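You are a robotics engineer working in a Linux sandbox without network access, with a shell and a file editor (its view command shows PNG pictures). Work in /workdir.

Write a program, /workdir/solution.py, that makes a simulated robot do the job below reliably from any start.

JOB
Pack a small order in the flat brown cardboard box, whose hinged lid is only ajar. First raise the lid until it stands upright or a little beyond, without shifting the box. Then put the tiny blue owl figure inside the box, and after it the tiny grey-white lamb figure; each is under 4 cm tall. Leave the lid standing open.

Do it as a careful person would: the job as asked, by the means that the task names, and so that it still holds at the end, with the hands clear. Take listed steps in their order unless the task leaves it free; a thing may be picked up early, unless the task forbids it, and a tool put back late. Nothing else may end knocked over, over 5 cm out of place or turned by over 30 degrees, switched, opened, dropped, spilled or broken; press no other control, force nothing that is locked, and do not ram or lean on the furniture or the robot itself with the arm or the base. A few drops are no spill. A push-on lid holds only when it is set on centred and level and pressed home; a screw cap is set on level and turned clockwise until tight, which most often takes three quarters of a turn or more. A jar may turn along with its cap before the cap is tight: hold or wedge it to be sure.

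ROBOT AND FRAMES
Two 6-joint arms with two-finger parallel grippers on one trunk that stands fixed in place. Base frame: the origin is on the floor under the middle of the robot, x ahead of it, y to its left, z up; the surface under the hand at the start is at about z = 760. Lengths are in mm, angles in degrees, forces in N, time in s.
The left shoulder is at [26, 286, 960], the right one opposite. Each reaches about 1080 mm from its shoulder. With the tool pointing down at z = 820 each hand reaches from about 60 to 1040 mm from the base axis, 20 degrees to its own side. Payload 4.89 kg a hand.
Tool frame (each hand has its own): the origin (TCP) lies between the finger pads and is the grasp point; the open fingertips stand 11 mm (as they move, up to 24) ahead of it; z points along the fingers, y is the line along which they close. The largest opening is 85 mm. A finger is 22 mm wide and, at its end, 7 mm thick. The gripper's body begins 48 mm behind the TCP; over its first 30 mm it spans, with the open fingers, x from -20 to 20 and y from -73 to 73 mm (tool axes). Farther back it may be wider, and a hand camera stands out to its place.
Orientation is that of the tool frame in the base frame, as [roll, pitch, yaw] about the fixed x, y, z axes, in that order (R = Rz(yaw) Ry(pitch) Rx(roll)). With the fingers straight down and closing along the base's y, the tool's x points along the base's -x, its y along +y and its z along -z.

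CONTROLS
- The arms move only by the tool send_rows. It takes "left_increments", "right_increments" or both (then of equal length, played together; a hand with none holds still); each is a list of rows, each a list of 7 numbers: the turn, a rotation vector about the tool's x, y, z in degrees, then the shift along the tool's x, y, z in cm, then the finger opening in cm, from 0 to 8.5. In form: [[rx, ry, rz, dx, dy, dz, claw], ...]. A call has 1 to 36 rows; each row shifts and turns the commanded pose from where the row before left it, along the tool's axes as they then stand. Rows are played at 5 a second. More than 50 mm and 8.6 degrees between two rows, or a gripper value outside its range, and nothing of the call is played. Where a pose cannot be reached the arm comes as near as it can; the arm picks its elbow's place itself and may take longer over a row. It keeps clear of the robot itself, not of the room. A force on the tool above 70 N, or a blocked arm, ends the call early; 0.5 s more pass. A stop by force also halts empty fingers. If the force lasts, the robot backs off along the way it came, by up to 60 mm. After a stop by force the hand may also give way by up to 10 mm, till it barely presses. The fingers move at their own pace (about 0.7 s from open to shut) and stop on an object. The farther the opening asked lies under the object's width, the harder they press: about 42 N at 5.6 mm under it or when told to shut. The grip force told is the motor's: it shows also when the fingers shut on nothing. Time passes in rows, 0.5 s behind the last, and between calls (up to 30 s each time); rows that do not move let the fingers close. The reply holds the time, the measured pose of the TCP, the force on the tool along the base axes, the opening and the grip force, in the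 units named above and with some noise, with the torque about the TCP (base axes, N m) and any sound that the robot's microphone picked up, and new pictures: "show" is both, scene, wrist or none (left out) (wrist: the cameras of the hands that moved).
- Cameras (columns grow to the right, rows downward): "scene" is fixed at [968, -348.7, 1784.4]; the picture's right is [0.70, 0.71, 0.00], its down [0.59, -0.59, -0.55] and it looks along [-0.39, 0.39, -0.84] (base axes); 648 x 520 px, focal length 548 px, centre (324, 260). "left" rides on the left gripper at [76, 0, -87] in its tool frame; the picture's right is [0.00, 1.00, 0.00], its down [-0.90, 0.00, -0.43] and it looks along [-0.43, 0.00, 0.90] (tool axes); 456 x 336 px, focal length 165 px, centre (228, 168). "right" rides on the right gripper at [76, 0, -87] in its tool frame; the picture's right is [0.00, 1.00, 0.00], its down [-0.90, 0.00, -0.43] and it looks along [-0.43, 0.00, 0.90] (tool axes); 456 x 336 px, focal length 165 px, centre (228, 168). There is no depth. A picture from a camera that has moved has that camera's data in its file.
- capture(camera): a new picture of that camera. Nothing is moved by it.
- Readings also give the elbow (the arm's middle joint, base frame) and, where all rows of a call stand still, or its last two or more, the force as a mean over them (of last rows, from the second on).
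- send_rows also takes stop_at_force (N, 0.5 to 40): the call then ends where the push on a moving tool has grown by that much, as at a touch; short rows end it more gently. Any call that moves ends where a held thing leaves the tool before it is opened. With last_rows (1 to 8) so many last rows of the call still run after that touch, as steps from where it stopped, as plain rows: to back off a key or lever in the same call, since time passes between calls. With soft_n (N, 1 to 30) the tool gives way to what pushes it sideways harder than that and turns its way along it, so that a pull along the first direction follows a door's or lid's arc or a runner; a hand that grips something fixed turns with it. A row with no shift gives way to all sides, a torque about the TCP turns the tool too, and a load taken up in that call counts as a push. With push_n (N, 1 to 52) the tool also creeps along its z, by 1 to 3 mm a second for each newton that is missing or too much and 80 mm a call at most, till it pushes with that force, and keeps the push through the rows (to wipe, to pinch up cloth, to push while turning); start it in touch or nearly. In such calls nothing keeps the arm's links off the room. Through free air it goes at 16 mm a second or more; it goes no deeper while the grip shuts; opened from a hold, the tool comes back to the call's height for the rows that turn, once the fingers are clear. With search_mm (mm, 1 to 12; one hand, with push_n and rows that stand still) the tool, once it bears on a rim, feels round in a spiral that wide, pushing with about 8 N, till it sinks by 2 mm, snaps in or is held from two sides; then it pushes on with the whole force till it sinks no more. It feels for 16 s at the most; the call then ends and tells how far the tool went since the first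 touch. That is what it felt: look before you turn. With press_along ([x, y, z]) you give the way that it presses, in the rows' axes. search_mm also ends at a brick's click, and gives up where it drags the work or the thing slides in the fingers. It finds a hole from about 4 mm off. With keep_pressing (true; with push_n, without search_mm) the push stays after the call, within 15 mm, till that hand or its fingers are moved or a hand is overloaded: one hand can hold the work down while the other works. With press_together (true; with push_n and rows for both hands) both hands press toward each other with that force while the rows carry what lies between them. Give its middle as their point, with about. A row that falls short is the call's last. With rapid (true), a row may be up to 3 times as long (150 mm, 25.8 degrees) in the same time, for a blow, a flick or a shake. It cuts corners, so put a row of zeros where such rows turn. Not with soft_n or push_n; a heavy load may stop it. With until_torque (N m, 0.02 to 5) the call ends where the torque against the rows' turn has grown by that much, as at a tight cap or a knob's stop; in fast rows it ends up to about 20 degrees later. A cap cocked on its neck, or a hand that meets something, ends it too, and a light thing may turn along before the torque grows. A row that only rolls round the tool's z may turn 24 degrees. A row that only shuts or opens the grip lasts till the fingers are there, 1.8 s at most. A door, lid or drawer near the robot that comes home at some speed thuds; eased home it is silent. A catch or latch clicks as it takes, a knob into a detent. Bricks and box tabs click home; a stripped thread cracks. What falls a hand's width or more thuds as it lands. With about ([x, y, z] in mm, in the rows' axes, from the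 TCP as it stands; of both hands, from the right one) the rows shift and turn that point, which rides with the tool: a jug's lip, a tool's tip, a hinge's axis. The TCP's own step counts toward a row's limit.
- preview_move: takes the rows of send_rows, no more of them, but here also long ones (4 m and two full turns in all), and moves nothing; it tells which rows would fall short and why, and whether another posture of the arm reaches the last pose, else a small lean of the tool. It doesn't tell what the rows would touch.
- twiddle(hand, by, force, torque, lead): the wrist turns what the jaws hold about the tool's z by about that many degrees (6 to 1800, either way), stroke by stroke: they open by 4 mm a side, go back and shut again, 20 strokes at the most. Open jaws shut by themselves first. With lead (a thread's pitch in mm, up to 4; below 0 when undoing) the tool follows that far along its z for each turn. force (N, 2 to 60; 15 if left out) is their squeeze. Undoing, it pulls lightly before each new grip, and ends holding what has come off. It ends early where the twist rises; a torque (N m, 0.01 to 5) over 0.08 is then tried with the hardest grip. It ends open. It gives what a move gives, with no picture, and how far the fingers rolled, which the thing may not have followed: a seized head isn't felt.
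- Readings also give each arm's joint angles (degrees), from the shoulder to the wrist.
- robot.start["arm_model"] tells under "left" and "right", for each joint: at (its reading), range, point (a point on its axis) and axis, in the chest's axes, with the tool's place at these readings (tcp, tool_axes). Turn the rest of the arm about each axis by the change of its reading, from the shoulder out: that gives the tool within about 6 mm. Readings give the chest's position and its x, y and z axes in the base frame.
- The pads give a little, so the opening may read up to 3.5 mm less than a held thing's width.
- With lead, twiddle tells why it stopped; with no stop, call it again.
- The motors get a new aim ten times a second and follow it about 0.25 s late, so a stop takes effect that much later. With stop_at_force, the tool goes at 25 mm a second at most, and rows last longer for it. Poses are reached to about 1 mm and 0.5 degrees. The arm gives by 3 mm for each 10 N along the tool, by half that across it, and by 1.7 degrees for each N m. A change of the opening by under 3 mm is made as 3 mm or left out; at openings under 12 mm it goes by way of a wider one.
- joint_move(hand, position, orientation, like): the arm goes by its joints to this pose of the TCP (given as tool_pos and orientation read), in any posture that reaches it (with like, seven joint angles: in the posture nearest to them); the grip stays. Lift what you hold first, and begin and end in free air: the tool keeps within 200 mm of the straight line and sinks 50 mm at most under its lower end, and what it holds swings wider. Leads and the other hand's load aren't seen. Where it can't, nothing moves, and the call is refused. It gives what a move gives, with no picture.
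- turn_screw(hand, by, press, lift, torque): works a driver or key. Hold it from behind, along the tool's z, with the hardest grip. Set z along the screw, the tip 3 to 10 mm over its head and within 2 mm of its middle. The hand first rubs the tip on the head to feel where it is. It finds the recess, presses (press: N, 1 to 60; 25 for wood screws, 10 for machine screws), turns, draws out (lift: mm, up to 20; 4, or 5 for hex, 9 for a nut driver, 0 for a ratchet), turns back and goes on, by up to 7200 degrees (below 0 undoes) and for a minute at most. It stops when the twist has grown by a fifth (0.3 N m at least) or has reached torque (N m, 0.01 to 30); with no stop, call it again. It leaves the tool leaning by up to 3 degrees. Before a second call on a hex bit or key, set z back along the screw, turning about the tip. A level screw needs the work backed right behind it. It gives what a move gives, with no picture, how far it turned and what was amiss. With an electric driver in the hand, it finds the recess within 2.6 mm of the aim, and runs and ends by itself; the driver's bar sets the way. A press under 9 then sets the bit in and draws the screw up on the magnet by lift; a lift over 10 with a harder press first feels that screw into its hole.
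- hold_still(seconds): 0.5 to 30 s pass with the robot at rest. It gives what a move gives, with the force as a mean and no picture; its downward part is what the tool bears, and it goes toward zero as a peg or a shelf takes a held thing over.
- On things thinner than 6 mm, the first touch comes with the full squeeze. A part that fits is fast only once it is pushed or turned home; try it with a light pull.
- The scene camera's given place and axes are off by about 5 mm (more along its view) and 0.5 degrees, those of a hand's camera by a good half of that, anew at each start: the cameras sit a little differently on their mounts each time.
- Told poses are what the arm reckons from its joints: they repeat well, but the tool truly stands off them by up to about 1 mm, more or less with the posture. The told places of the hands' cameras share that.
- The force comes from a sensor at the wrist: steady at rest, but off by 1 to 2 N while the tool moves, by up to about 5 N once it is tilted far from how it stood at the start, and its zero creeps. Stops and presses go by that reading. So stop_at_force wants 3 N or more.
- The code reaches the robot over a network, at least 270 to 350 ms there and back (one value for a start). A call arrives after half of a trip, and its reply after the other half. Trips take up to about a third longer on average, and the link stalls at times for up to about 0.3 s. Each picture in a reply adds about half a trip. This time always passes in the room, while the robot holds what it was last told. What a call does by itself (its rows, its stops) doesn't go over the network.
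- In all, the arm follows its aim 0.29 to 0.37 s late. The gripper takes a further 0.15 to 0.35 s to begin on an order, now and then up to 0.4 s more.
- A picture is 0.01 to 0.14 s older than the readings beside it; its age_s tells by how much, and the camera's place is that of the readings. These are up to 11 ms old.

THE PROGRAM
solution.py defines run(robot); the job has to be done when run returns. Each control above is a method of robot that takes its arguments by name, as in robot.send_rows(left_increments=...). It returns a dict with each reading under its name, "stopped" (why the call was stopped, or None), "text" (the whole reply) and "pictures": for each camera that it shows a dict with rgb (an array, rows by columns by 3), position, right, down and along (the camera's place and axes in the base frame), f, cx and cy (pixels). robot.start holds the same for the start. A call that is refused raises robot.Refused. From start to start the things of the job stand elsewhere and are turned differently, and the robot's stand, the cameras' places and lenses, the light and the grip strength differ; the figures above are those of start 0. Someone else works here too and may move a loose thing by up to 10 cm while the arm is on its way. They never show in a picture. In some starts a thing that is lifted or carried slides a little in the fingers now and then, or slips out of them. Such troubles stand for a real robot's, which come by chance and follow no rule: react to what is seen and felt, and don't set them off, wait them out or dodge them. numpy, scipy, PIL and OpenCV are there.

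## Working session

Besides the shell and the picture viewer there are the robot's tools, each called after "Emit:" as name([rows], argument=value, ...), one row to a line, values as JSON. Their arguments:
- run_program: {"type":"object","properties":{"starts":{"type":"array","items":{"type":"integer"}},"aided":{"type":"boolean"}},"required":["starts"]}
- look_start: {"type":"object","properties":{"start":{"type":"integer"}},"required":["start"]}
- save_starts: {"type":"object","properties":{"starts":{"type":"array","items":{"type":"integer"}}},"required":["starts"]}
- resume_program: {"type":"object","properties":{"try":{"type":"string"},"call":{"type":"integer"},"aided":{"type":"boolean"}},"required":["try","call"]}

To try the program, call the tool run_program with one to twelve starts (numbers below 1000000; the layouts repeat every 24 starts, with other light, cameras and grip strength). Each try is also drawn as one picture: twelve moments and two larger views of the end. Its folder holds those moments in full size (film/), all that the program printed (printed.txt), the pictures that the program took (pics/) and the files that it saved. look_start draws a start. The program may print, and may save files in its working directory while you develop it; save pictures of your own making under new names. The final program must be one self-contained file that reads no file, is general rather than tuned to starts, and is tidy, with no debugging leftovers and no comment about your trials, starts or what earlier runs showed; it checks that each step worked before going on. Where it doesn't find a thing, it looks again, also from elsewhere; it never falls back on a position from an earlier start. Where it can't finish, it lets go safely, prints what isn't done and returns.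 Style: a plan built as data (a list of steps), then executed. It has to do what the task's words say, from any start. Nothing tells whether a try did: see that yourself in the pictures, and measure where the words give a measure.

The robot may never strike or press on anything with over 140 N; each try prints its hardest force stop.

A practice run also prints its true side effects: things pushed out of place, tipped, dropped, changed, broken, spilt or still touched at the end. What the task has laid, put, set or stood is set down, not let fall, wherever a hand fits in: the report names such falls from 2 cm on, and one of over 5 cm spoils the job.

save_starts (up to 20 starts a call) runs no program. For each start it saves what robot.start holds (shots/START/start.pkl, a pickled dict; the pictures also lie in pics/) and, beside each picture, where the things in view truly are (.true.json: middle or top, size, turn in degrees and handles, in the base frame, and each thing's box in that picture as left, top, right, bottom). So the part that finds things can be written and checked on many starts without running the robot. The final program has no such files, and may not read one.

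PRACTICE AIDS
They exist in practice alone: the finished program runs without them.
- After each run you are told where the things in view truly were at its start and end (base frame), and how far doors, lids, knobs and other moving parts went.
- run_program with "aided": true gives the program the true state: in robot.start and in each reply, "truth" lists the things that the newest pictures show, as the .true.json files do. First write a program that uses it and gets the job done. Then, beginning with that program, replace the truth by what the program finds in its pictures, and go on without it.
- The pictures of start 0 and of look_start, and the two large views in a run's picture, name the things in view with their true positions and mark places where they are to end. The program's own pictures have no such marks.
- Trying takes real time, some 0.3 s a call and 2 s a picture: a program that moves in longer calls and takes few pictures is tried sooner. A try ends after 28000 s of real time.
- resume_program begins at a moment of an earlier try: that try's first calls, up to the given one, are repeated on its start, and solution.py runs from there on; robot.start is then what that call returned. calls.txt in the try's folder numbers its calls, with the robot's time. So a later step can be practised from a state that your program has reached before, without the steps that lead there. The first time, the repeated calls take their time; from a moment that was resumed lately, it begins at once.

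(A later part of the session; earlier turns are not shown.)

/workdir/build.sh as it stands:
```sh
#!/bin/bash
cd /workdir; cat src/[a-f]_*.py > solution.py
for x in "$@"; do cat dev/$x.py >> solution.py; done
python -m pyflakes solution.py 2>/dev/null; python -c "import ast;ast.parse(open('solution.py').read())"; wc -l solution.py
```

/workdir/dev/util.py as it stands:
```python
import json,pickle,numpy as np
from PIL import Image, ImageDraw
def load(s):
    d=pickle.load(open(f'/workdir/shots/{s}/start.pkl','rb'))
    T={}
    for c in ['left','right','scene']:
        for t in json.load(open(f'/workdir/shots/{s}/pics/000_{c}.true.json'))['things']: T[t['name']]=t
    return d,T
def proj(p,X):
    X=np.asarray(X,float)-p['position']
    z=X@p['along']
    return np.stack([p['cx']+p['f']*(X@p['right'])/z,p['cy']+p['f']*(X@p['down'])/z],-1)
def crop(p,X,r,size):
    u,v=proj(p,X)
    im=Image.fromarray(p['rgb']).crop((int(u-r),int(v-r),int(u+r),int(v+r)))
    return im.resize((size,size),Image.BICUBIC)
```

```bash
cd /workdir && cat src/f_job.py
```

```text
# ---------------------------------------------------------------- planning the hand's poses

LID_GOAL, LID_LEAST = 101.0, 93.0
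UNDER_TAB = 176.0
HOVER, LAST_LOOK, OVER_BOX = 75.0, 45.0, 95.0
GRIP_AHEAD = 10.0


def hand_beside(y):
    return "left" if y > 0 else "right"


def viewpoints(space, now, eyes, targets, box):
    """Joints that bring the hand's camera to each of the eyes, or all a little aside, with the targets in view.

    The hand is turned alike at all of them, so that an error in the camera's mount shifts all views alike.
    """
    steps = np.arange(-160.0, 161.0, 40.0)
    shifts = np.array(list(product(steps, steps, (0, 45, 90))))
    eyes = eyes + shifts[:, None]
    R = np.array([tool_frame(*lean) for lean in product(range(0, 360, 15), range(-20, 61, 10))])
    unhidden = ~hidden_by(box, targets, eyes[..., None, :]) if box else True
    in_view = []
    for turn in R:
        right, down, ahead = np.moveaxis((targets - eyes[..., None, :]) @ (turn @ HAND_CAMERA_AXES), -1, 0)
        in_view.append(np.mean(unhidden & (abs(right) < 1.2 * ahead) & (abs(down / ahead + 0.4) < 0.5), (1, 2)))
    R = R[:, None, None]
    q = space.arm.solve(eyes - R @ HAND_CAMERA, R)
    costs = norm(shifts * [1, 1, 1.5]) - 600 * np.array(in_view) + 0.6 * norm(q - now).mean(-1)
    q = q.reshape(-1, *q.shape[2:])
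    best = space.cheapest(q, costs.ravel())
    return [] if best is None else q[best]


def under_tab(box, R, gap=0.0):
    """The tool's place at which the shut fingers, turned as R, lie gap under the lid's tab."""
    hinge, axes = box.lid_frame()
    corners = np.array(list(product((-FINGER_HALF_WIDTH, FINGER_HALF_WIDTH), (-FINGER_THICKNESS, FINGER_THICKNESS),
                                    range(-34, 1, 2)))) @ R.T @ axes
    tip = UNDER_TAB - corners[:, 1].min()
    top = corners[tip + corners[:, 1] <= box.TAB_END, 2].max()
    return hinge + axes @ [0, tip, -2 - top - gap] - FINGER_TIP * R[:, 2]


def lid_sweep(box, aside, roll):
    """Poses that take the shut fingers under the tab, push it round its arc and leave it."""
    lids = np.linspace(box.lid, LID_GOAL, 14)
    R = [tool_frame(box.facing + 180 + aside, np.interp(lid, (25, LID_GOAL), (50, 5)), roll) for lid in lids]
    arc = [under_tab(replace(box, lid=lid), turn) for lid, turn in zip(lids, R)]
    under = under_tab(box, R[0], 12.0)
    ready = under + 60 * box.lid_frame()[1][:, 1]
    away = arc[-1] - 35 * replace(box, lid=LID_GOAL).lid_frame()[1][:, 2]
    return np.array([ready, under, *arc, away, away + 70 * UP]), np.array([R[0], R[0], *R, R[-1], R[-1]])


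@dataclass(frozen=True)
class Grasp:
    """The hand's pose on a figure that rests at the height level, and the opening to come with."""
    figure: Figure
    hand: str
    p: np.ndarray
    R: np.ndarray
    tilt: float
    opening: float
    level: float


def grasps(figure, sighting, spaces):
    """The ways to take the figure from above, the best first."""
    standing = sighting.axis[2] > 0.5
    leans = np.array(list(product(range(0, 360, 10), (5, 15, 25, 33, 40))))
    tilts = leans[:, 1]
    R = np.array([tool_frame(*lean) for lean in leans])
    tips = (FINGER_TIP - GRIP_AHEAD) * cos(tilts) + FINGER_HALF_WIDTH * sin(tilts)
    p = sighting.centre - GRIP_AHEAD * R[..., 2]
    p[:, 2] += sighting.level + tips + (5 if standing else 1) - sighting.centre[2]
    askew = abs(R[..., 1] @ sighting.axis)
    opening = figure.width + (26 if standing else 32)
    # What is still in the way with the hand raised is tall enough to block it, and counts for more.
    crowding = sum(weight * np.maximum(14 - hand_room(p + lift * UP, R, width, [sighting.around]), 0)
                   for lift, weight in ((0, 1), (18, 3)) for width in (opening, figure.width + 10))
    found = []
    for space in spaces:
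        q = space.arm.solve(p[:, None] + np.outer([0, HOVER], UP), R[:, None])
        stretch = np.maximum(45 - q[:, 0, 2], 0)
        costs = crowding + 80 * askew + 0.6 * abs(tilts - 13) + stretch + 0.15 * abs(q[:, 0, 5])
        for i in np.flatnonzero(replace(space, opening=opening).slack(q).min(-1) >= 0):
            found.append((costs[i], Grasp(figure, space.arm.hand, p[i], R[i], tilts[i], opening, sighting.level)))
    return [grasp for _, grasp in sorted(found, key=lambda pair: pair[0])]


@dataclass(frozen=True)
class Placing:
    """The hand's pose at which the figure, held by grasp, rests on the box's floor."""
    grasp: Grasp
    p: np.ndarray
    R: np.ndarray
    cost: float


def placing(grasp, box, others, space):
    """The placing that leans the figure least, keeps it apart from the others and leaves the hand room; or None."""
    origin, axes = box.frame()
    places = np.array(list(product(range(-60, 61, 30), range(-30, 41, 10), [0])), float)
    tilts = [tilt for tilt in grasp.tilt + np.arange(-24, 9, 8) if 0 <= tilt <= 40]
    leans = np.array(list(product(range(0, 360, 10), tilts)))
    R = np.array([tool_frame(*lean) for lean in leans])[:, None]
    centres = origin + places @ axes.T
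    p = centres - GRIP_AHEAD * R[..., 2]
    p[..., 2] = grasp.p[2] - grasp.level + box.FLOOR
    way = p[..., None, :] + np.outer([0, 30, 60, OVER_BOX], UP)
    q = space.arm.solve(way, R[:, None])
    costs = (0.5 * norm(q[..., -1, :] - space.arm.solve(grasp.p[None], grasp.R[None]))
             + 0.7 * (grasp.tilt - leans[:, 1:]) ** 2 + abs(places[:, 1] - 10)
             + 4 * np.maximum(16 - hand_room(way, R[:, None], grasp.opening, space.blocks).min(-1), 0) ** 2)
    if others:
        gap = np.min([norm((centres - other)[:, :2]) for other in others], axis=0)
        costs += np.where(gap < 45, np.nan, 2 * np.maximum(70 - gap, 0))
    else:
        costs += 60 - abs(places[:, 0])
    best = space.cheapest(q.reshape(-1, 4, 6), costs.ravel())
    return None if best is None else Placing(grasp, p.reshape(-1, 3)[best], R[best // len(places), 0], costs.flat[best])


# ---------------------------------------------------------------- the job

class Packer:
    """The steps of the job, and what is known of the table. One hand works while the other is parked."""
    # Camera places: round the box along its axes; round a figure to the arm's right, ahead and up.
    BOX_EYES = np.array([(-130, 110, 420), (0, 20, 440), (130, 110, 420)], float)
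    INSIDE_EYES = np.array([(-45, 30, 250), (45, 30, 250)], float)
    HIGH_EYES = np.array([(0, -230, 440), (-60, -160, 440), (0, -90, 440), (60, -160, 440)], float)
    CLOSE_EYES = np.array([(0, -130, 215), (-65, -70, 215), (0, -10, 215), (65, -70, 215)], float)
    # The least scores at which a figure, and the least supports at which the box, count as seen.
    SURE, FAIR = 0.5, 0.38
    BOX_CLEAR, BOX_SEEN = 0.5, 0.4

    def __init__(self, robot):
        self.rig = Rig(robot)
        self.parking = {hand: arm.solve(np.array([380.0, 560.0 * arm.side, 1150.0]), tool_frame(180, 0))
                        for hand, arm in self.rig.arms.items()}
        self.hand = None
        self.box = None
        self.doubted = None
        self.tall = Clutter()
        self.packed = {}
        self.last_seen = {}
        self.not_found = set()
        self.trail = []
        self.held = None

    def space(self, hand, blocks=None, parked=True, **margins):
        other = HANDS[1 - HANDS.index(hand)]
        balls = self.rig.arms[other].balls(self.parking[other], 85.0) if parked else self.rig.balls(other)
        if blocks is None:
            blocks = self.box.blocks() if self.box else []
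        figures = [Block(centre, np.eye(3), (-12, -12, -20), (12, 12, 20)) for centre in self.packed.values()]
        opening = min(self.rig.width(hand), 85.0)
        return Space(self.rig.arms[hand], opening, balls, (*blocks, *figures, self.tall), **margins)

    def take(self, hand, opening):
        """Makes this the working hand."""
        other = HANDS[1 - HANDS.index(hand)]
        self.rig.travel(self.space(other, parked=False), self.parking[other])
        self.hand = hand
        if not (self.held and self.held.hand == hand):
            self.rig.set_fingers(hand, opening)

    def go_home(self):
        for hand in sorted(HANDS, key=lambda hand: hand != self.hand):
            self.rig.travel(self.space(hand, parked=False), self.rig.home[hand])
            self.rig.set_fingers(hand, 85.0)

    def views(self, hand, eyes, targets, headroom):
        """Pictures of the targets from the hand's camera, taken from as near to the eyes as may be."""
        self.take(hand, 85.0)
        views = []
        for q in viewpoints(self.space(hand, headroom=headroom), self.rig.joints(hand), eyes, targets, self.box):
            self.rig.travel(self.space(hand), q)
            views.append(self.rig.look(hand))
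        return views

    def views_round(self, hand, place, eyes, radius, headroom):
        foot = np.array([place[0], place[1], TABLE])
        ahead = azimuth_of(foot - self.rig.arms[hand].base)
        eyes = foot + eyes @ np.array([heading(ahead - 90), heading(ahead), UP])
        ring = radius * (heading(ahead + np.arange(0, 360, 45)) + 0.7 * UP)
        return self.views(hand, eyes, foot + np.vstack([ring, ring / 3]), headroom)

    def sweep(self):
        """Places whose surroundings together cover the table."""
        return [np.array([x, y, TABLE]) for x, y in product((850, 500), (0, 330, -330))]

    # The box

    def overviews(self):
        """Sets of views that may show the box, each with the rough angles that its lid may have."""
        if self.hand is None:
            yield list(self.rig.first_views.values()), (25,)
        for place in self.sweep()[::-1]:
            views = self.views_round(hand_beside(place[1]), place, self.HIGH_EYES[::2], 170, 280)
            yield views + [self.rig.look("scene")], (25, 60, 100)

    def find_box(self):
        fits = (find_box(views, lids) for views, lids in self.overviews())
        self.box = next((fit.box for fit in fits if fit.support > self.BOX_SEEN), None)
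        if self.box is None:
            raise Trouble("the box is not in sight")
        self.hand = self.hand or hand_beside(self.box.y)
        if self.box.lid < LID_LEAST:
            self.hand = self.lid_motion()[0]

    def survey_box(self):
        """Looks at the box from above: where it is, how far its lid is open, and what is in it."""
        for _ in range(3):
            origin, axes = self.box.frame()
            views = [view for eye in origin + self.BOX_EYES @ axes.T
                     for view in self.views(self.hand, eye[None], box_edges(self.box)[0][::12], 275)]
            views.append(self.rig.look("scene"))
            fit = refit_box(self.box, views)
            if self.doubted or fit.support < self.BOX_CLEAR or fit.box.lid < LID_LEAST:
                fit = find_box(views, (25, 50, 75, 100), self.box)
            expected, self.box = self.box, fit.box
            as_expected = fit.box.shift_from(expected) < 40 and abs(fit.box.lid - expected.lid) < 10
            if fit.support > self.BOX_SEEN and as_expected:
                break
        else:
            self.box = None
            raise Trouble("the box is not where it was")
        self.rig.scene_offset += fit.views[-1].position - views[-1].position
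        if self.box.lid >= LID_LEAST:
            self.look_inside()

    def look_inside(self):
        origin, axes = self.box.frame()
        floor = origin + grid(np.arange(-99, 100, 3), np.arange(-75, 76, 3), 0) @ axes.T
        targets = floor[::22, ::25].reshape(-1, 3) + 10 * UP
        views = self.views(self.hand, origin + self.INSIDE_EYES @ axes.T, targets, 90)
        if not views:
            raise Trouble("the hand's camera cannot look into the box")
        self.packed = {}
        for figure in (OWL, LAMB):
            for centre, score in spots(figure, views, floor, self.box):
                if score > self.FAIR and all(norm((centre - other)[:2]) > 17 for other in self.packed.values()):
                    self.packed[figure] = centre
                    break

    def confirm_box(self, tolerance):
        """Makes sure that the box has not been moved, unless a survey has just laid that doubt to rest."""
        if self.doubted and self.doubted.shift_from(self.box) < 12:
            return
        if box_shift(self.box, [self.rig.look(self.hand), self.rig.look("scene")]) > tolerance:
            self.doubted = self.box
            raise Trouble("the box seems to have been moved")

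    def lid_motion(self):
        """The hand that can raise the lid, and its joints along the way."""
        ways = product((0, 20, -20, 35, -35, 50, -50, 65, -65), (0, 180), HANDS)
        for aside, roll, hand in sorted(ways, key=lambda way: abs(way[0]) + way[1] / 8 + (way[2] != self.hand)):
            space = replace(self.space(hand, self.box.walls(), margin=5, headroom=60), opening=0.0)
            q = space.arm.solve(*lid_sweep(self.box, aside, roll))
            if space.slack(q).min() >= 0 and abs(np.diff(q, axis=0)).max() < 40:
                return hand, q
        raise Trouble("no hand reaches the lid's tab")

    def raise_lid(self):
        hand, q = self.lid_motion()
        poses = list(zip(*self.rig.arms[hand].pose(q)))
        self.take(hand, 0.0)
        self.rig.travel(self.space(hand), q[0])
        self.confirm_box(15)
        try:
            self.rig.move(hand, poses[:2], step=15, stop_at_force=8)
        except Trouble:
            self.rig.move(hand, poses[:1], step=15)
            raise
        self.box = replace(self.box, lid=LID_GOAL)
        self.rig.move(hand, [*poses[2:-2], *poses[-3:]], step=20)

    # The figures

    def guesses(self, figure):
        """Places at which to look for the figure, the likeliest first."""
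        first = self.rig.first_views["scene"]
        if figure in self.last_seen:
            yield self.last_seen[figure]
        elif not self.trail:
            yield from (centre for centre, _ in spots(figure, [first], table_grid(4.0), None)[:2])
        self.go_home()
        best = [centre for centre, _ in spots(figure, [self.rig.look("scene")], table_grid(4.0), self.box, first)
                if all(norm(centre - other) > 40 for other in self.packed.values())]
        yield from best[:1] + self.trail + best[1:4] + self.sweep()

    def grasps(self, figure, sighting):
        return grasps(figure, sighting, [self.space(hand, margin=5, headroom=-9) for hand in HANDS])

    def locate(self, figure):
        """Looks at each guess from high up, which also shows what stands tall there, and then from close by."""
        ruled_out = list(self.packed.values())
        for guess in self.guesses(figure):
            reach = self.grasps(figure, Sighting(guess, UP, 0, TABLE, Clutter()))
            hand = reach[0].hand if reach else hand_beside(guess[1])
            views = self.views_round(hand, guess, self.HIGH_EYES, 170, 280)
            if not views:
                continue
            points = agreed_points(views, surface_points(views, 270.0), 12.0)
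            apart = np.min([block.distance(points) for block in self.box.blocks()], axis=0)
            self.tall = Clutter(points[(points[:, 2] > TABLE + 55) & (apart > 40) & (norm(points - guess) < 400)])
            steps = np.arange(-200, 200, 4.0)
            found = spots(figure, views, grid(guess[0] + steps, guess[1] + steps, TABLE), self.box)
            fresh = [centre for centre, score in sorted(found, key=lambda spot: norm(spot[0] - guess) / 400 - spot[1])
                     if (score > 0.45 or norm(centre - guess) < 30)
                     and all(norm(centre - other) > 25 for other in ruled_out)]
            for centre in fresh[:2]:
                views = self.views_round(hand, centre, self.CLOSE_EYES, 60, 70)
                if views:
                    sighting = examine(figure, views, centre, self.box)
                    if sighting.score > (self.FAIR if figure in self.not_found else self.SURE):
                        return sighting
                    ruled_out.append(sighting.centre)
        self.not_found.add(figure)
        raise Trouble(f"the {figure.name} is not in sight")

    def placing(self, options):
        """The best placing for any of these grasps, of which the earlier ones are preferred."""
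        found = []
        for rank, grasp in enumerate(options):
            if all(30 * rank + 100 < cost for cost, _ in found):
                space = replace(self.space(grasp.hand, margin=4, headroom=-9), opening=grasp.opening)
                if place := placing(grasp, self.box, list(self.packed.values()), space):
                    found.append((30 * rank + place.cost, place))
        if not found:
            raise Trouble("no hand can take the figure into the box")
        return min(found, key=lambda pair: pair[0])[1]

    def pick(self, figure):
        sighting = self.locate(figure)
        self.last_seen[figure] = sighting.centre
        best_of_lean = {}
        for grasp in self.grasps(figure, sighting):
            best_of_lean.setdefault((grasp.hand, grasp.tilt), grasp)
        grasp = self.placing(best_of_lean.values()).grasp
        rig, hand, p, R = self.rig, grasp.hand, grasp.p, grasp.R
        self.take(hand, grasp.opening)
        rig.travel(self.space(hand), rig.arms[hand].solve(p + HOVER * UP, R))
        try:
            rig.move(hand, [(p + LAST_LOOK * UP, R)], step=15, stop_at_force=5)
            view = rig.look(hand)
            view.clear[:] = 1
            centre, _, score = fit_figure(figure, [view], sighting.centre, None, [sighting.axis],
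                                          sighting.centre[2:] - TABLE)
            if score < 0.5 * sighting.score or norm(centre - sighting.centre) > 14:
                raise Trouble(f"the {figure.name} is no longer where it was seen")
            p = p + (centre - sighting.centre) / 2
            if rig.follow(hand, [(p + 35 * UP, R), (p, R)], step=5, stop_at_force=4):
                p = rig.pose(hand)[0] + 2 * UP
                if p[2] > grasp.p[2] + 0.45 * figure.height:
                    raise Trouble(f"the fingers met something beside the {figure.name}")
                rig.move(hand, [(p, R)])
            rig.set_fingers(hand, 0.0)
            if not 0.55 * figure.width < rig.width(hand) < figure.height + 3:
                rig.set_fingers(hand, grasp.opening)
                raise Trouble(f"the fingers missed the {figure.name}")
            self.held = replace(grasp, p=p)
        finally:
            rig.move(hand, [(rig.pose(hand)[0] * [1, 1, 0] + (grasp.p[2] + HOVER) * UP, R)], step=15)

    def set_down(self, p, R):
        """Lowers the held figure from above p until it rests, lets go and rises."""
        rig, grasp = self.rig, self.held
        try:
            if not rig.follow(grasp.hand, [(p + 15 * UP, R)], step=5, stop_at_force=4):
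                rig.follow(grasp.hand, [(p - 14 * UP, R)], step=2, stop_at_force=3)
            if rig.pose(grasp.hand)[0][2] > p[2] + 22:
                raise Trouble("the hand met something on its way down")
            rig.set_fingers(grasp.hand, min(rig.width(grasp.hand) + 22, grasp.opening + 5))
            self.held = None
        finally:
            rig.move(grasp.hand, [(p + OVER_BOX * UP, R)], step=15)

    def carry(self):
        hand = self.held.hand
        self.take(hand, 0.0)
        self.confirm_box(30)
        place = self.placing([self.held])
        over = self.rig.arms[hand].solve(place.p + OVER_BOX * UP, place.R)
        self.rig.travel(self.space(hand), over, step=30, height_cost=0.01)
        self.confirm_box(30)
        self.set_down(place.p, place.R)

    def check_grip(self):
        """Notes where to look for a figure that has slipped out of the fingers."""
        if self.held and self.rig.width(self.held.hand) < 0.4 * self.held.figure.width:
            print(f"The {self.held.figure.name} has slipped out of the fingers.")
            self.trail = list(np.linspace(self.rig.pose(self.held.hand)[0], self.held.p, 4)[:3])
            del self.last_seen[self.held.figure]
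            self.held = None

    def pack(self, figure):
        if not self.held:
            self.doubted = None
            self.pick(figure)
        self.carry()
        self.trail = []

    def finish(self):
        """Puts back what is still held, and takes the hands away."""
        if self.held:
            hand, p, R = self.held.hand, self.held.p, self.held.R
            self.take(hand, 0.0)
            self.rig.travel(self.space(hand), self.rig.arms[hand].solve(p + HOVER * UP, R))
            self.set_down(p, R)
        self.go_home()


@dataclass(frozen=True)
class Step:
    """What to do, how, and how to tell from the last look at the box that it is done."""
    name: str
    act: Callable
    done: Callable


PLAN = [
    Step("find the box", Packer.find_box, lambda job: job.box is not None),
    Step("raise the lid", Packer.raise_lid, lambda job: job.box is not None and job.box.lid >= LID_LEAST),
    Step("put the owl in the box", lambda job: job.pack(OWL), lambda job: OWL in job.packed),
    Step("put the lamb in the box", lambda job: job.pack(LAMB), lambda job: LAMB in job.packed),
]
ATTEMPTS = 6


def run(robot):
    job = Packer(robot)
    tried = []

    def attempt(name, action):
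        try:
            action(job)
        except (Trouble, robot.Refused) as trouble:
            print(f"Trouble while trying to {name}: {trouble}")
        job.check_grip()

    while (undone := [step for step in PLAN if not step.done(job)]) and tried.count(undone[0]) < ATTEMPTS:
        tried.append(undone[0])
        attempt(undone[0].name, undone[0].act)
        if job.box:
            attempt("look at the box", Packer.survey_box)
    attempt("take the hands away", Packer.finish)
    print("Not done: " + "; ".join(step.name for step in undone) if undone else "The order is packed.")
```

```bash
cd /workdir && cat dev/data.py dev/logger.py dev/dropper.py dev/show.sh dev/ed.py; ls runs/013_start6*
```

```text
import sys,time,pickle,glob,re,os; sys.path.insert(0,'/workdir/dev')
from util import load
from sheet import sheet
for _f in sorted(glob.glob('/workdir/src/[a-e]_*.py')): exec(compile(open(_f).read(),_f,'exec'))
def true_box(T):
    l=T['mailer lid'];piv=np.array(l['pivot']);az=azimuth_of(np.array(l['axis']))+90
    c=piv+85*heading(az); return Box(c[0],c[1],az,l['now'])
class FakeRobot:
    def __init__(s,start): s.start=start
def start_views(s):
    d,T=load(s); rig=Rig(FakeRobot(d)); return rig.first_views,T
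def run_log(path):
    D=pickle.load(open(path,'rb')); arms={h:Arm(h,D['start']) for h in HANDS}
    for e in D['log']:
        e['balls']=[np.concatenate(p) for p in zip(*[arms[h].balls(e['q'][h],min(85,e['w'][h])) for h in HANDS])]
    W={e['cam']:View(e['cam'],e['pic'],e['balls']).wood for e in D['log'] if e['tag']=='start'}
    for e in D['log']: e['wood']=W[e['cam']]
    return D['log']
def view(e):
    if 'view' not in e: e['view']=View(e['cam'],e['pic'],e['balls'],e['wood'])
    return e['view']
LOGS=sorted(glob.glob('/workdir/runs/00[45]_*/log.pkl'))
def draw_box(v,boxes,k=1):
    im=cv2.resize(v.rgb,None,fx=k,fy=k,interpolation=cv2.INTER_CUBIC)
    for b,c in zip(boxes,[(0,255,0),(0,100,255)]):
        P=box_edges(b)[0]; P=P[~hidden_by(b,P,v.position)]
        for u in (v.project(P)+0.5)*k: 
            if abs(u).max()<5000: cv2.circle(im,(int(u[0]),int(u[1])),1,c,-1)
    return im
def calls(run,name):
    path=f'/workdir/runs/{run}/log.pkl'; L=run_log(path); C=pickle.load(open(path,'rb'))['calls']; out=[]
    def de(a):
        if isinstance(a,tuple) and a and a[0]=='views': return [view(L[i]) if isinstance(i,int) else view(next(e for e in L if e['tag']=='start' and e['cam']==i)) for i in a[1]]
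        if isinstance(a,tuple) and a and a[0]=='box': return Box(*a[1:])
        if isinstance(a,str) and a in('owl','lamb'): return {'owl':OWL,'lamb':LAMB}[a]
        return a
    for n,who,args in C:
        if n==name:
            idx=[i for a in args if isinstance(a,tuple) and a and a[0]=='views' for i in a[1] if isinstance(i,int)]
            out.append((who,[de(a) for a in args],L[idx[-1]]['T'] if idx else L[0]['T']))
    return out
def crop(v,X,r=40,n=160,img=None):
    u=v.project(X); st=np.linspace(-r,r,n)/v.pixel_size(X); px=u+np.stack(np.meshgrid(st,st),-1)
    im=cv2.remap(v.rgb if img is None else img,px.astype(np.float32),None,cv2.INTER_CUBIC)
    return im if im.ndim==3 else np.dstack([np.clip(im*255,0,255).astype(np.uint8)]*3)


# ======== dev logging
import pickle as _pk, time as _time, sys as _sys
_LOG=[]; _T={}; _P=[]
def _note(r):
    for t in r.get('truth',[]) or []:
        if t['name']=='mailer box' and 'top' in t: continue
        _T[t['name']]=t
def _say(*a): _P.append(' '.join(str(x) for x in a))
def _who():
    f=_sys._getframe(2); n=[]
    while f:
        if f.f_code.co_name in('survey_box','look_inside','confirm_box','pick','find_box','guesses','locate','carry','raise_lid'): n.append(f.f_code.co_name)
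        f=f.f_back
    return '<'.join(n)
_SET=[0]
def _look(self,camera):
    r=self.robot.capture(camera=camera); _note(r); v=self.view(camera,r['pictures'][camera])
    v.idx=len(_LOG)
    _LOG.append(dict(tag=_who(),cam=camera,pic=r['pictures'][camera],T=dict(_T),seen=[t['name'] for t in r.get('truth',[]) or []],q={h:self.joints(h) for h in HANDS},w={h:self.width(h) for h in HANDS}))
    return v
Rig.look=_look
_CALLS=[]
def _idx(a):
    if isinstance(a,View): return ('view',getattr(a,'idx',None))
    if isinstance(a,list) and a and isinstance(a[0],View): return ('views',[getattr(v,'idx',v.camera) for v in a])
    if isinstance(a,Figure): return a.name
    if isinstance(a,Box): return ('box',a.x,a.y,a.facing,a.lid)
    if isinstance(a,np.ndarray) and a.size>100: return None
    return a
def _tb():
    if 'mailer lid' not in _T: return None
    l=_T['mailer lid'];piv=np.array(l['pivot']);az=azimuth_of(np.array(l['axis']))+90
    c=piv+85*heading(az); return Box(c[0],c[1],az,l['now'])
def _r(x,n=0): return np.round(np.asarray(x,float),n).tolist()
def _wrap(name,show):
    f=globals()[name]
    def g(*a,**k):
        t=_time.process_time(); out=f(*a,**k); who=_who()
        _CALLS.append((name,who,[_idx(x) for x in a]))
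        s=show(a,out,who)
        if s: _say(name,who,s,f'{_time.process_time()-t:.1f}s')
        return out
    globals()[name]=g
def _sb(a,out,who):
    b,s=out.box,out.support; t=_tb()
    return f'{_r([b.x,b.y,b.facing,b.lid],1)} sup {s:.2f}'+(f' err {_r([b.x-t.x,b.y-t.y,(b.facing-t.facing+180)%360-180,b.lid-t.lid],1)}' if t else '')
def _tf(F):
    t=_T.get(F.name+' figure'); return f" true {t['centre']} tilt {t['tilt']}" if t and 'centre' in t else ''
_wrap('refit_box',_sb)
_wrap('box_shift',lambda a,o,w: f'{o:.1f}'+(f' true {_tb().shift_from(a[0]):.1f}' if _tb() else ''))
_wrap('spots',lambda a,o,w: a[0].name+' '+' '.join(f'{s:.2f}@{_r(c)}' for c,s in o[:3])+_tf(a[0]))
_wrap('fit_figure',lambda a,o,w: f'{a[0].name} {_r(o[0],1)} axis {_r(o[1],1)} {o[2]:.2f}'+_tf(a[0]))
_wrap('examine',lambda a,o,w: f'{_r(o.centre,1)} score {o.score:.2f} level {o.level:.1f} n {o.around.tree.n}')
_wrap('agreed_points',lambda a,o,w: None)
_wrap('surface_points',lambda a,o,w: 'ok')
_pl=Packer.placing
def _placing(self,G):
    o=_pl(self,G); g=o.grasp; _say('placing',g.hand,'tilt',g.tilt,'az',_r(azimuth_of(g.R[:,2])),_r(g.p,1),'->',(_r(o.p),_r(azimuth_of(o.R[:,2])),_r(np.degrees(np.arccos(-o.R[2,2])))),'room',_r(hand_room(o.p,o.R,g.opening,self.box.blocks()))); return o
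Packer.placing=_placing
_fo=Rig.follow
def _follow(self,hand,poses,**k):
    o=_fo(self,hand,poses,**k)
    if o or 'stop_at_force' in k: _say('follow',_who(),(o or '')[:70],'short',_r(self.pose(hand)[0]-poses[-1][0],1),'w',self.width(hand))
    return o
Rig.follow=_follow
_sf=Rig.set_fingers
def _setf(self,hand,o):
    _sf(self,hand,o)
    if o==0: _say('shut',hand,self.width(hand))
Rig.set_fingers=_setf
_run=run
def run(robot):
    _note(robot.start)
    for c,p in robot.start['pictures'].items():
        _LOG.append(dict(tag='start',cam=c,pic=p,T=dict(_T),q={h:np.delete(robot.start[h+'_joint angles'],2) for h in HANDS},w={h:robot.start[h+'_width'] for h in HANDS}))
    try: _run(robot)
    finally:
        _pk.dump(dict(start={k:v for k,v in robot.start.items() if k!='pictures'},log=_LOG,calls=_CALLS),open('log.pkl','wb'))
        open('dev.txt','w').write('\n'.join(_P)+f'\ncpu {_time.process_time():.0f}\n')


# ======== dev: drop each figure once, to practise the recovery
_carry=Packer.carry; _dropped=[]
def _drop_carry(self):
    n=len(self.packed)
    if n in _dropped: return _carry(self)
    _dropped.append(n)
    rng=np.random.default_rng(int(abs(self.rig.first_views['scene'].position.sum())*10)+n)
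    g=self.held; h=g.hand; arm=self.rig.arms[h]; owl=self.last_seen[OWL] if OWL in self.last_seen else _owl[0]
    _owl[:]=[owl]
    for _ in range(100):
        p=owl+[rng.uniform(-260,-60),rng.uniform(-60,230),0]; p[2]=g.p[2]+80
        q=arm.solve(p,g.R)
        if self.space(h).slack(q)>=-5: break
    self.rig.travel(self.space(h),q,step=30)
    self.rig.set_fingers(h,40); self.rig.set_fingers(h,0)
    _say('DROPPED at',_r(p))
    raise Trouble('dev drop')
_owl=[]
Packer.carry=_drop_carry
#!/bin/bash
for r in "$@"; do echo == $r; grep -v -e surface_points -e "follow[^(]*  short" -e "^spots look_inside<survey_box [a-z]*  true" /workdir/runs/$r/dev.txt | sed -e 's/ [0-9.]*s$//' -e 's/\.0\([],]\)/\1/g' -e 's/<locate//; s/<pick//; s/<survey_box//' -e 's/stopped in row.*short/STOP short/' | cut -c1-170; done
class Ed:
    def __init__(s,name): s.p='/workdir/'+name; s.s=open(s.p).read()
    def rep(s,a,b,n=1):
        assert s.s.count(a)==n,(s.s.count(a),a); s.s=s.s.replace(a,b); return s
    def between(s,a,b,new):
        i=s.s.index(a); j=s.s.index(b,i); s.s=s.s[:i]+new+s.s[j:]; return s
    def save(s): open(s.p,'w').write(s.s)
runs/013_start60:
calls.txt
dev.txt
film
film.png
log.pkl
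pics
printed.txt
solution.py

runs/013_start62:
calls.txt
film
film.png
log.pkl
pics
printed.txt
solution.py
```

```bash
cd /workdir && ./build.sh && cat runs/013_start60/printed.txt && dev/show.sh 013_start60 | tail -50; tail -5 runs/013_start62/calls.txt; cat runs/013_start62/printed.txt | tail -30; ls -la runs/013_start62/
```

```text
1329 solution.py
Trouble while trying to put the owl in the box: dev drop
The owl has slipped out of the fingers.
Trouble while trying to put the owl in the box: the owl is no longer where it was seen
Trouble while trying to put the lamb in the box: dev drop
The lamb has slipped out of the fingers.
The order is packed.
refit_box find_box [393, -3.3, 310.3, 22.3] sup 0.64 err [0.7, 1.3, -0.2, -1.3]
refit_box find_box [393, -3.3, 310.3, 22.3] sup 0.64 err [0.7, 1.3, -0.2, -1.3]
refit_box find_box [392.1, -3.1, 130, 27.5] sup 0.50 err [-0.2, 1.5, 179.5, 3.9]
refit_box find_box [392.6, -2.6, 130.4, 54.9] sup 0.47 err [0.4, 2, 179.9, 31.3]
shut right 0.0
box_shift confirm_box<raise_lid 1.1 true 1.8
refit_box survey_box [396.6, -5.3, 310.8, 101.4] sup 0.69 err [4.3, -0.7, 0.2, 0.6]
spots guesses owl 1.04@[876, 30, 790] 0.62@[752, 258, 790] 0.59@[708, 742, 768] true [869, 32, 777] tilt 0
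spots locate owl 0.70@[868, 30, 768] 0.46@[764, 222, 790] 0.44@[784, 134, 768] true [869, 32, 777] tilt 0
fit_figure locate owl [866.1, 33.2, 780.9] axis [0, 0, 1] 0.71 true [869, 32, 777] tilt 0
examine locate [866.1, 33.2, 776.1] score 0.71 level 760.0 n 2065
placing left tilt 15 az 0.0 [863.5, 33.2, 791] -> ([426, 4, 793], 100, 15.0) room 18.0
fit_figure pick owl [865.5, 31.3, 776.1] axis [0, 0, 1] 0.89 true [869, 32, 777] tilt 0
shut left 16.8
shut left 0.0
DROPPED at [621, 118, 871]
refit_box survey_box [392.8, -2.4, 310.8, 101.8] sup 0.67 err [0.5, 2.2, 0.3, 1]
spots guesses owl 2.40@[572, 34, 768] 0.61@[740, 270, 768] 0.60@[872, 282, 778] true [569, 32, 768] tilt 88
spots locate owl 0.97@[572, 30, 768] 0.34@[692, 126, 768] 0.27@[696, 190, 768] true [569, 32, 768] tilt 88
fit_figure locate owl [569.6, 30.6, 769.1] axis [1, 0.3, 0] 0.82 true [569, 32, 768] tilt 88
examine locate [569.6, 30.6, 768.1] score 0.82 level 760.0 n 1077
placing right tilt 15 az -160.0 [572, 31.5, 787] -> ([379, -30, 789], 160, 15.0) room 16.0
fit_figure pick owl [593.6, 0.6, 768.1] axis [1, 0.3, 0] 0.00 true [588, -58, 768] tilt 88
refit_box survey_box [398.1, -4.7, 310.9, 101.9] sup 0.68 err [5.9, -0.1, 0.4, 1.1]
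spots locate owl 1.08@[594, -57, 768] 0.32@[762, 211, 790] 0.31@[690, 127, 768] true [588, -58, 768] tilt 88
fit_figure locate owl [591, -58.8, 768.4] axis [1, 0, 0] 0.83 true [588, -58, 768] tilt 88
examine locate [591, -58.8, 766.8] score 0.83 level 760.0 n 1113
placing right tilt 15 az 180.0 [593.6, -58.8, 787] -> ([384, -33, 789], 160, 15.0) room 16.0
fit_figure pick owl [590.6, -58.6, 766.8] axis [1, 0, 0] 0.86 true [588, -58, 768] tilt 88
shut right 19.3
box_shift confirm_box<carry 4.4 true 6.6
placing right tilt 15 az 180.0 [593.4, -58.7, 787] -> ([384, -33, 789], 160, 15.0) room 16.0
box_shift confirm_box<carry 3.3 true 6.6
follow carry STOP short [0.8, 0.4, 15.5] w 17.9
refit_box survey_box [397.7, -4.9, 310.8, 101.5] sup 0.69 err [5.5, -0.3, 0.3, 0.7]
spots look_inside owl 0.89@[379, -33, 768] true [379, -34, 771] tilt 88
spots look_inside lamb 0.32@[399, -39, 778] 0.25@[367, -24, 778] true [866, -52, 779] tilt 0
spots guesses lamb 1.18@[868, -54, 768] 0.71@[812, 142, 778] 0.70@[736, 370, 790] true [866, -52, 779] tilt 0
spots locate lamb 1.16@[868, -50, 778] 0.55@[948, 26, 790] 0.47@[720, -58, 768] true [866, -52, 779] tilt 0
fit_figure locate lamb [867.5, -52.8, 786] axis [0, 0, 1] 0.86 true [866, -52, 779] tilt 0
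examine locate [867.5, -52.8, 784.4] score 0.86 level 760.0 n 1219
placing right tilt 15 az -30.0 [865.3, -51.5, 791] -> ([444, -14, 793], -30, 15.0) room 18.0
fit_figure pick lamb [866.6, -54.1, 784.4] axis [0, 0, 1] 0.89 true [866, -52, 779] tilt 0
shut right 19.6
shut right 0.0
DROPPED at [382, -114, 871]
refit_box survey_box [400.1, -10.5, 310.6, 101.9] sup 0.69 err [7.9, -5.9, 0.1, 1.1]
spots look_inside owl 0.95@[383, -37, 768] true [379, -34, 771] tilt 88
spots look_inside lamb 0.86@[365, -104, 768] 0.24@[389, -48, 768] 0.22@[361, -24, 768] true [369, -104, 773] tilt 85
cpu 96
929 1709.6 s capture
930 1711.6 s send_rows
931 1711.9 s capture
932 1715.9 s send_rows
933 1719.9 s send_rows
Trouble while trying to put the owl in the box: dev drop
The owl has slipped out of the fingers.
Trouble while trying to put the owl in the box: the owl is not in sight
Trouble while trying to put the owl in the box: the owl is not in sight
Trouble while trying to put the owl in the box: the owl is not in sight
Trouble while trying to put the owl in the box: the owl is not in sight
Trouble while trying to put the owl in the box: the owl is not in sight
Not done: put the owl in the box; put the lamb in the box
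total 401268
drwxr-xr-x  4 agent agent      4096 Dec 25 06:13 .
drwxr-xr-x 46 agent agent      4096 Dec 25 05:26 ..
-rw-r--r--  1 agent agent     19895 Jan  1  1970 calls.txt
drwxr-xr-x  2 agent agent      4096 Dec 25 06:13 film
-rw-r--r--  1 agent agent   1633664 Jan  1  1970 film.png
-rw-r--r--  1 agent agent 409111694 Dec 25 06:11 log.pkl
drwxr-xr-x  2 agent agent     36864 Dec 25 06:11 pics
-rw-r--r--  1 agent agent       515 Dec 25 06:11 printed.txt
-rw-r--r--  1 agent agent     68318 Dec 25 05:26 solution.py
```

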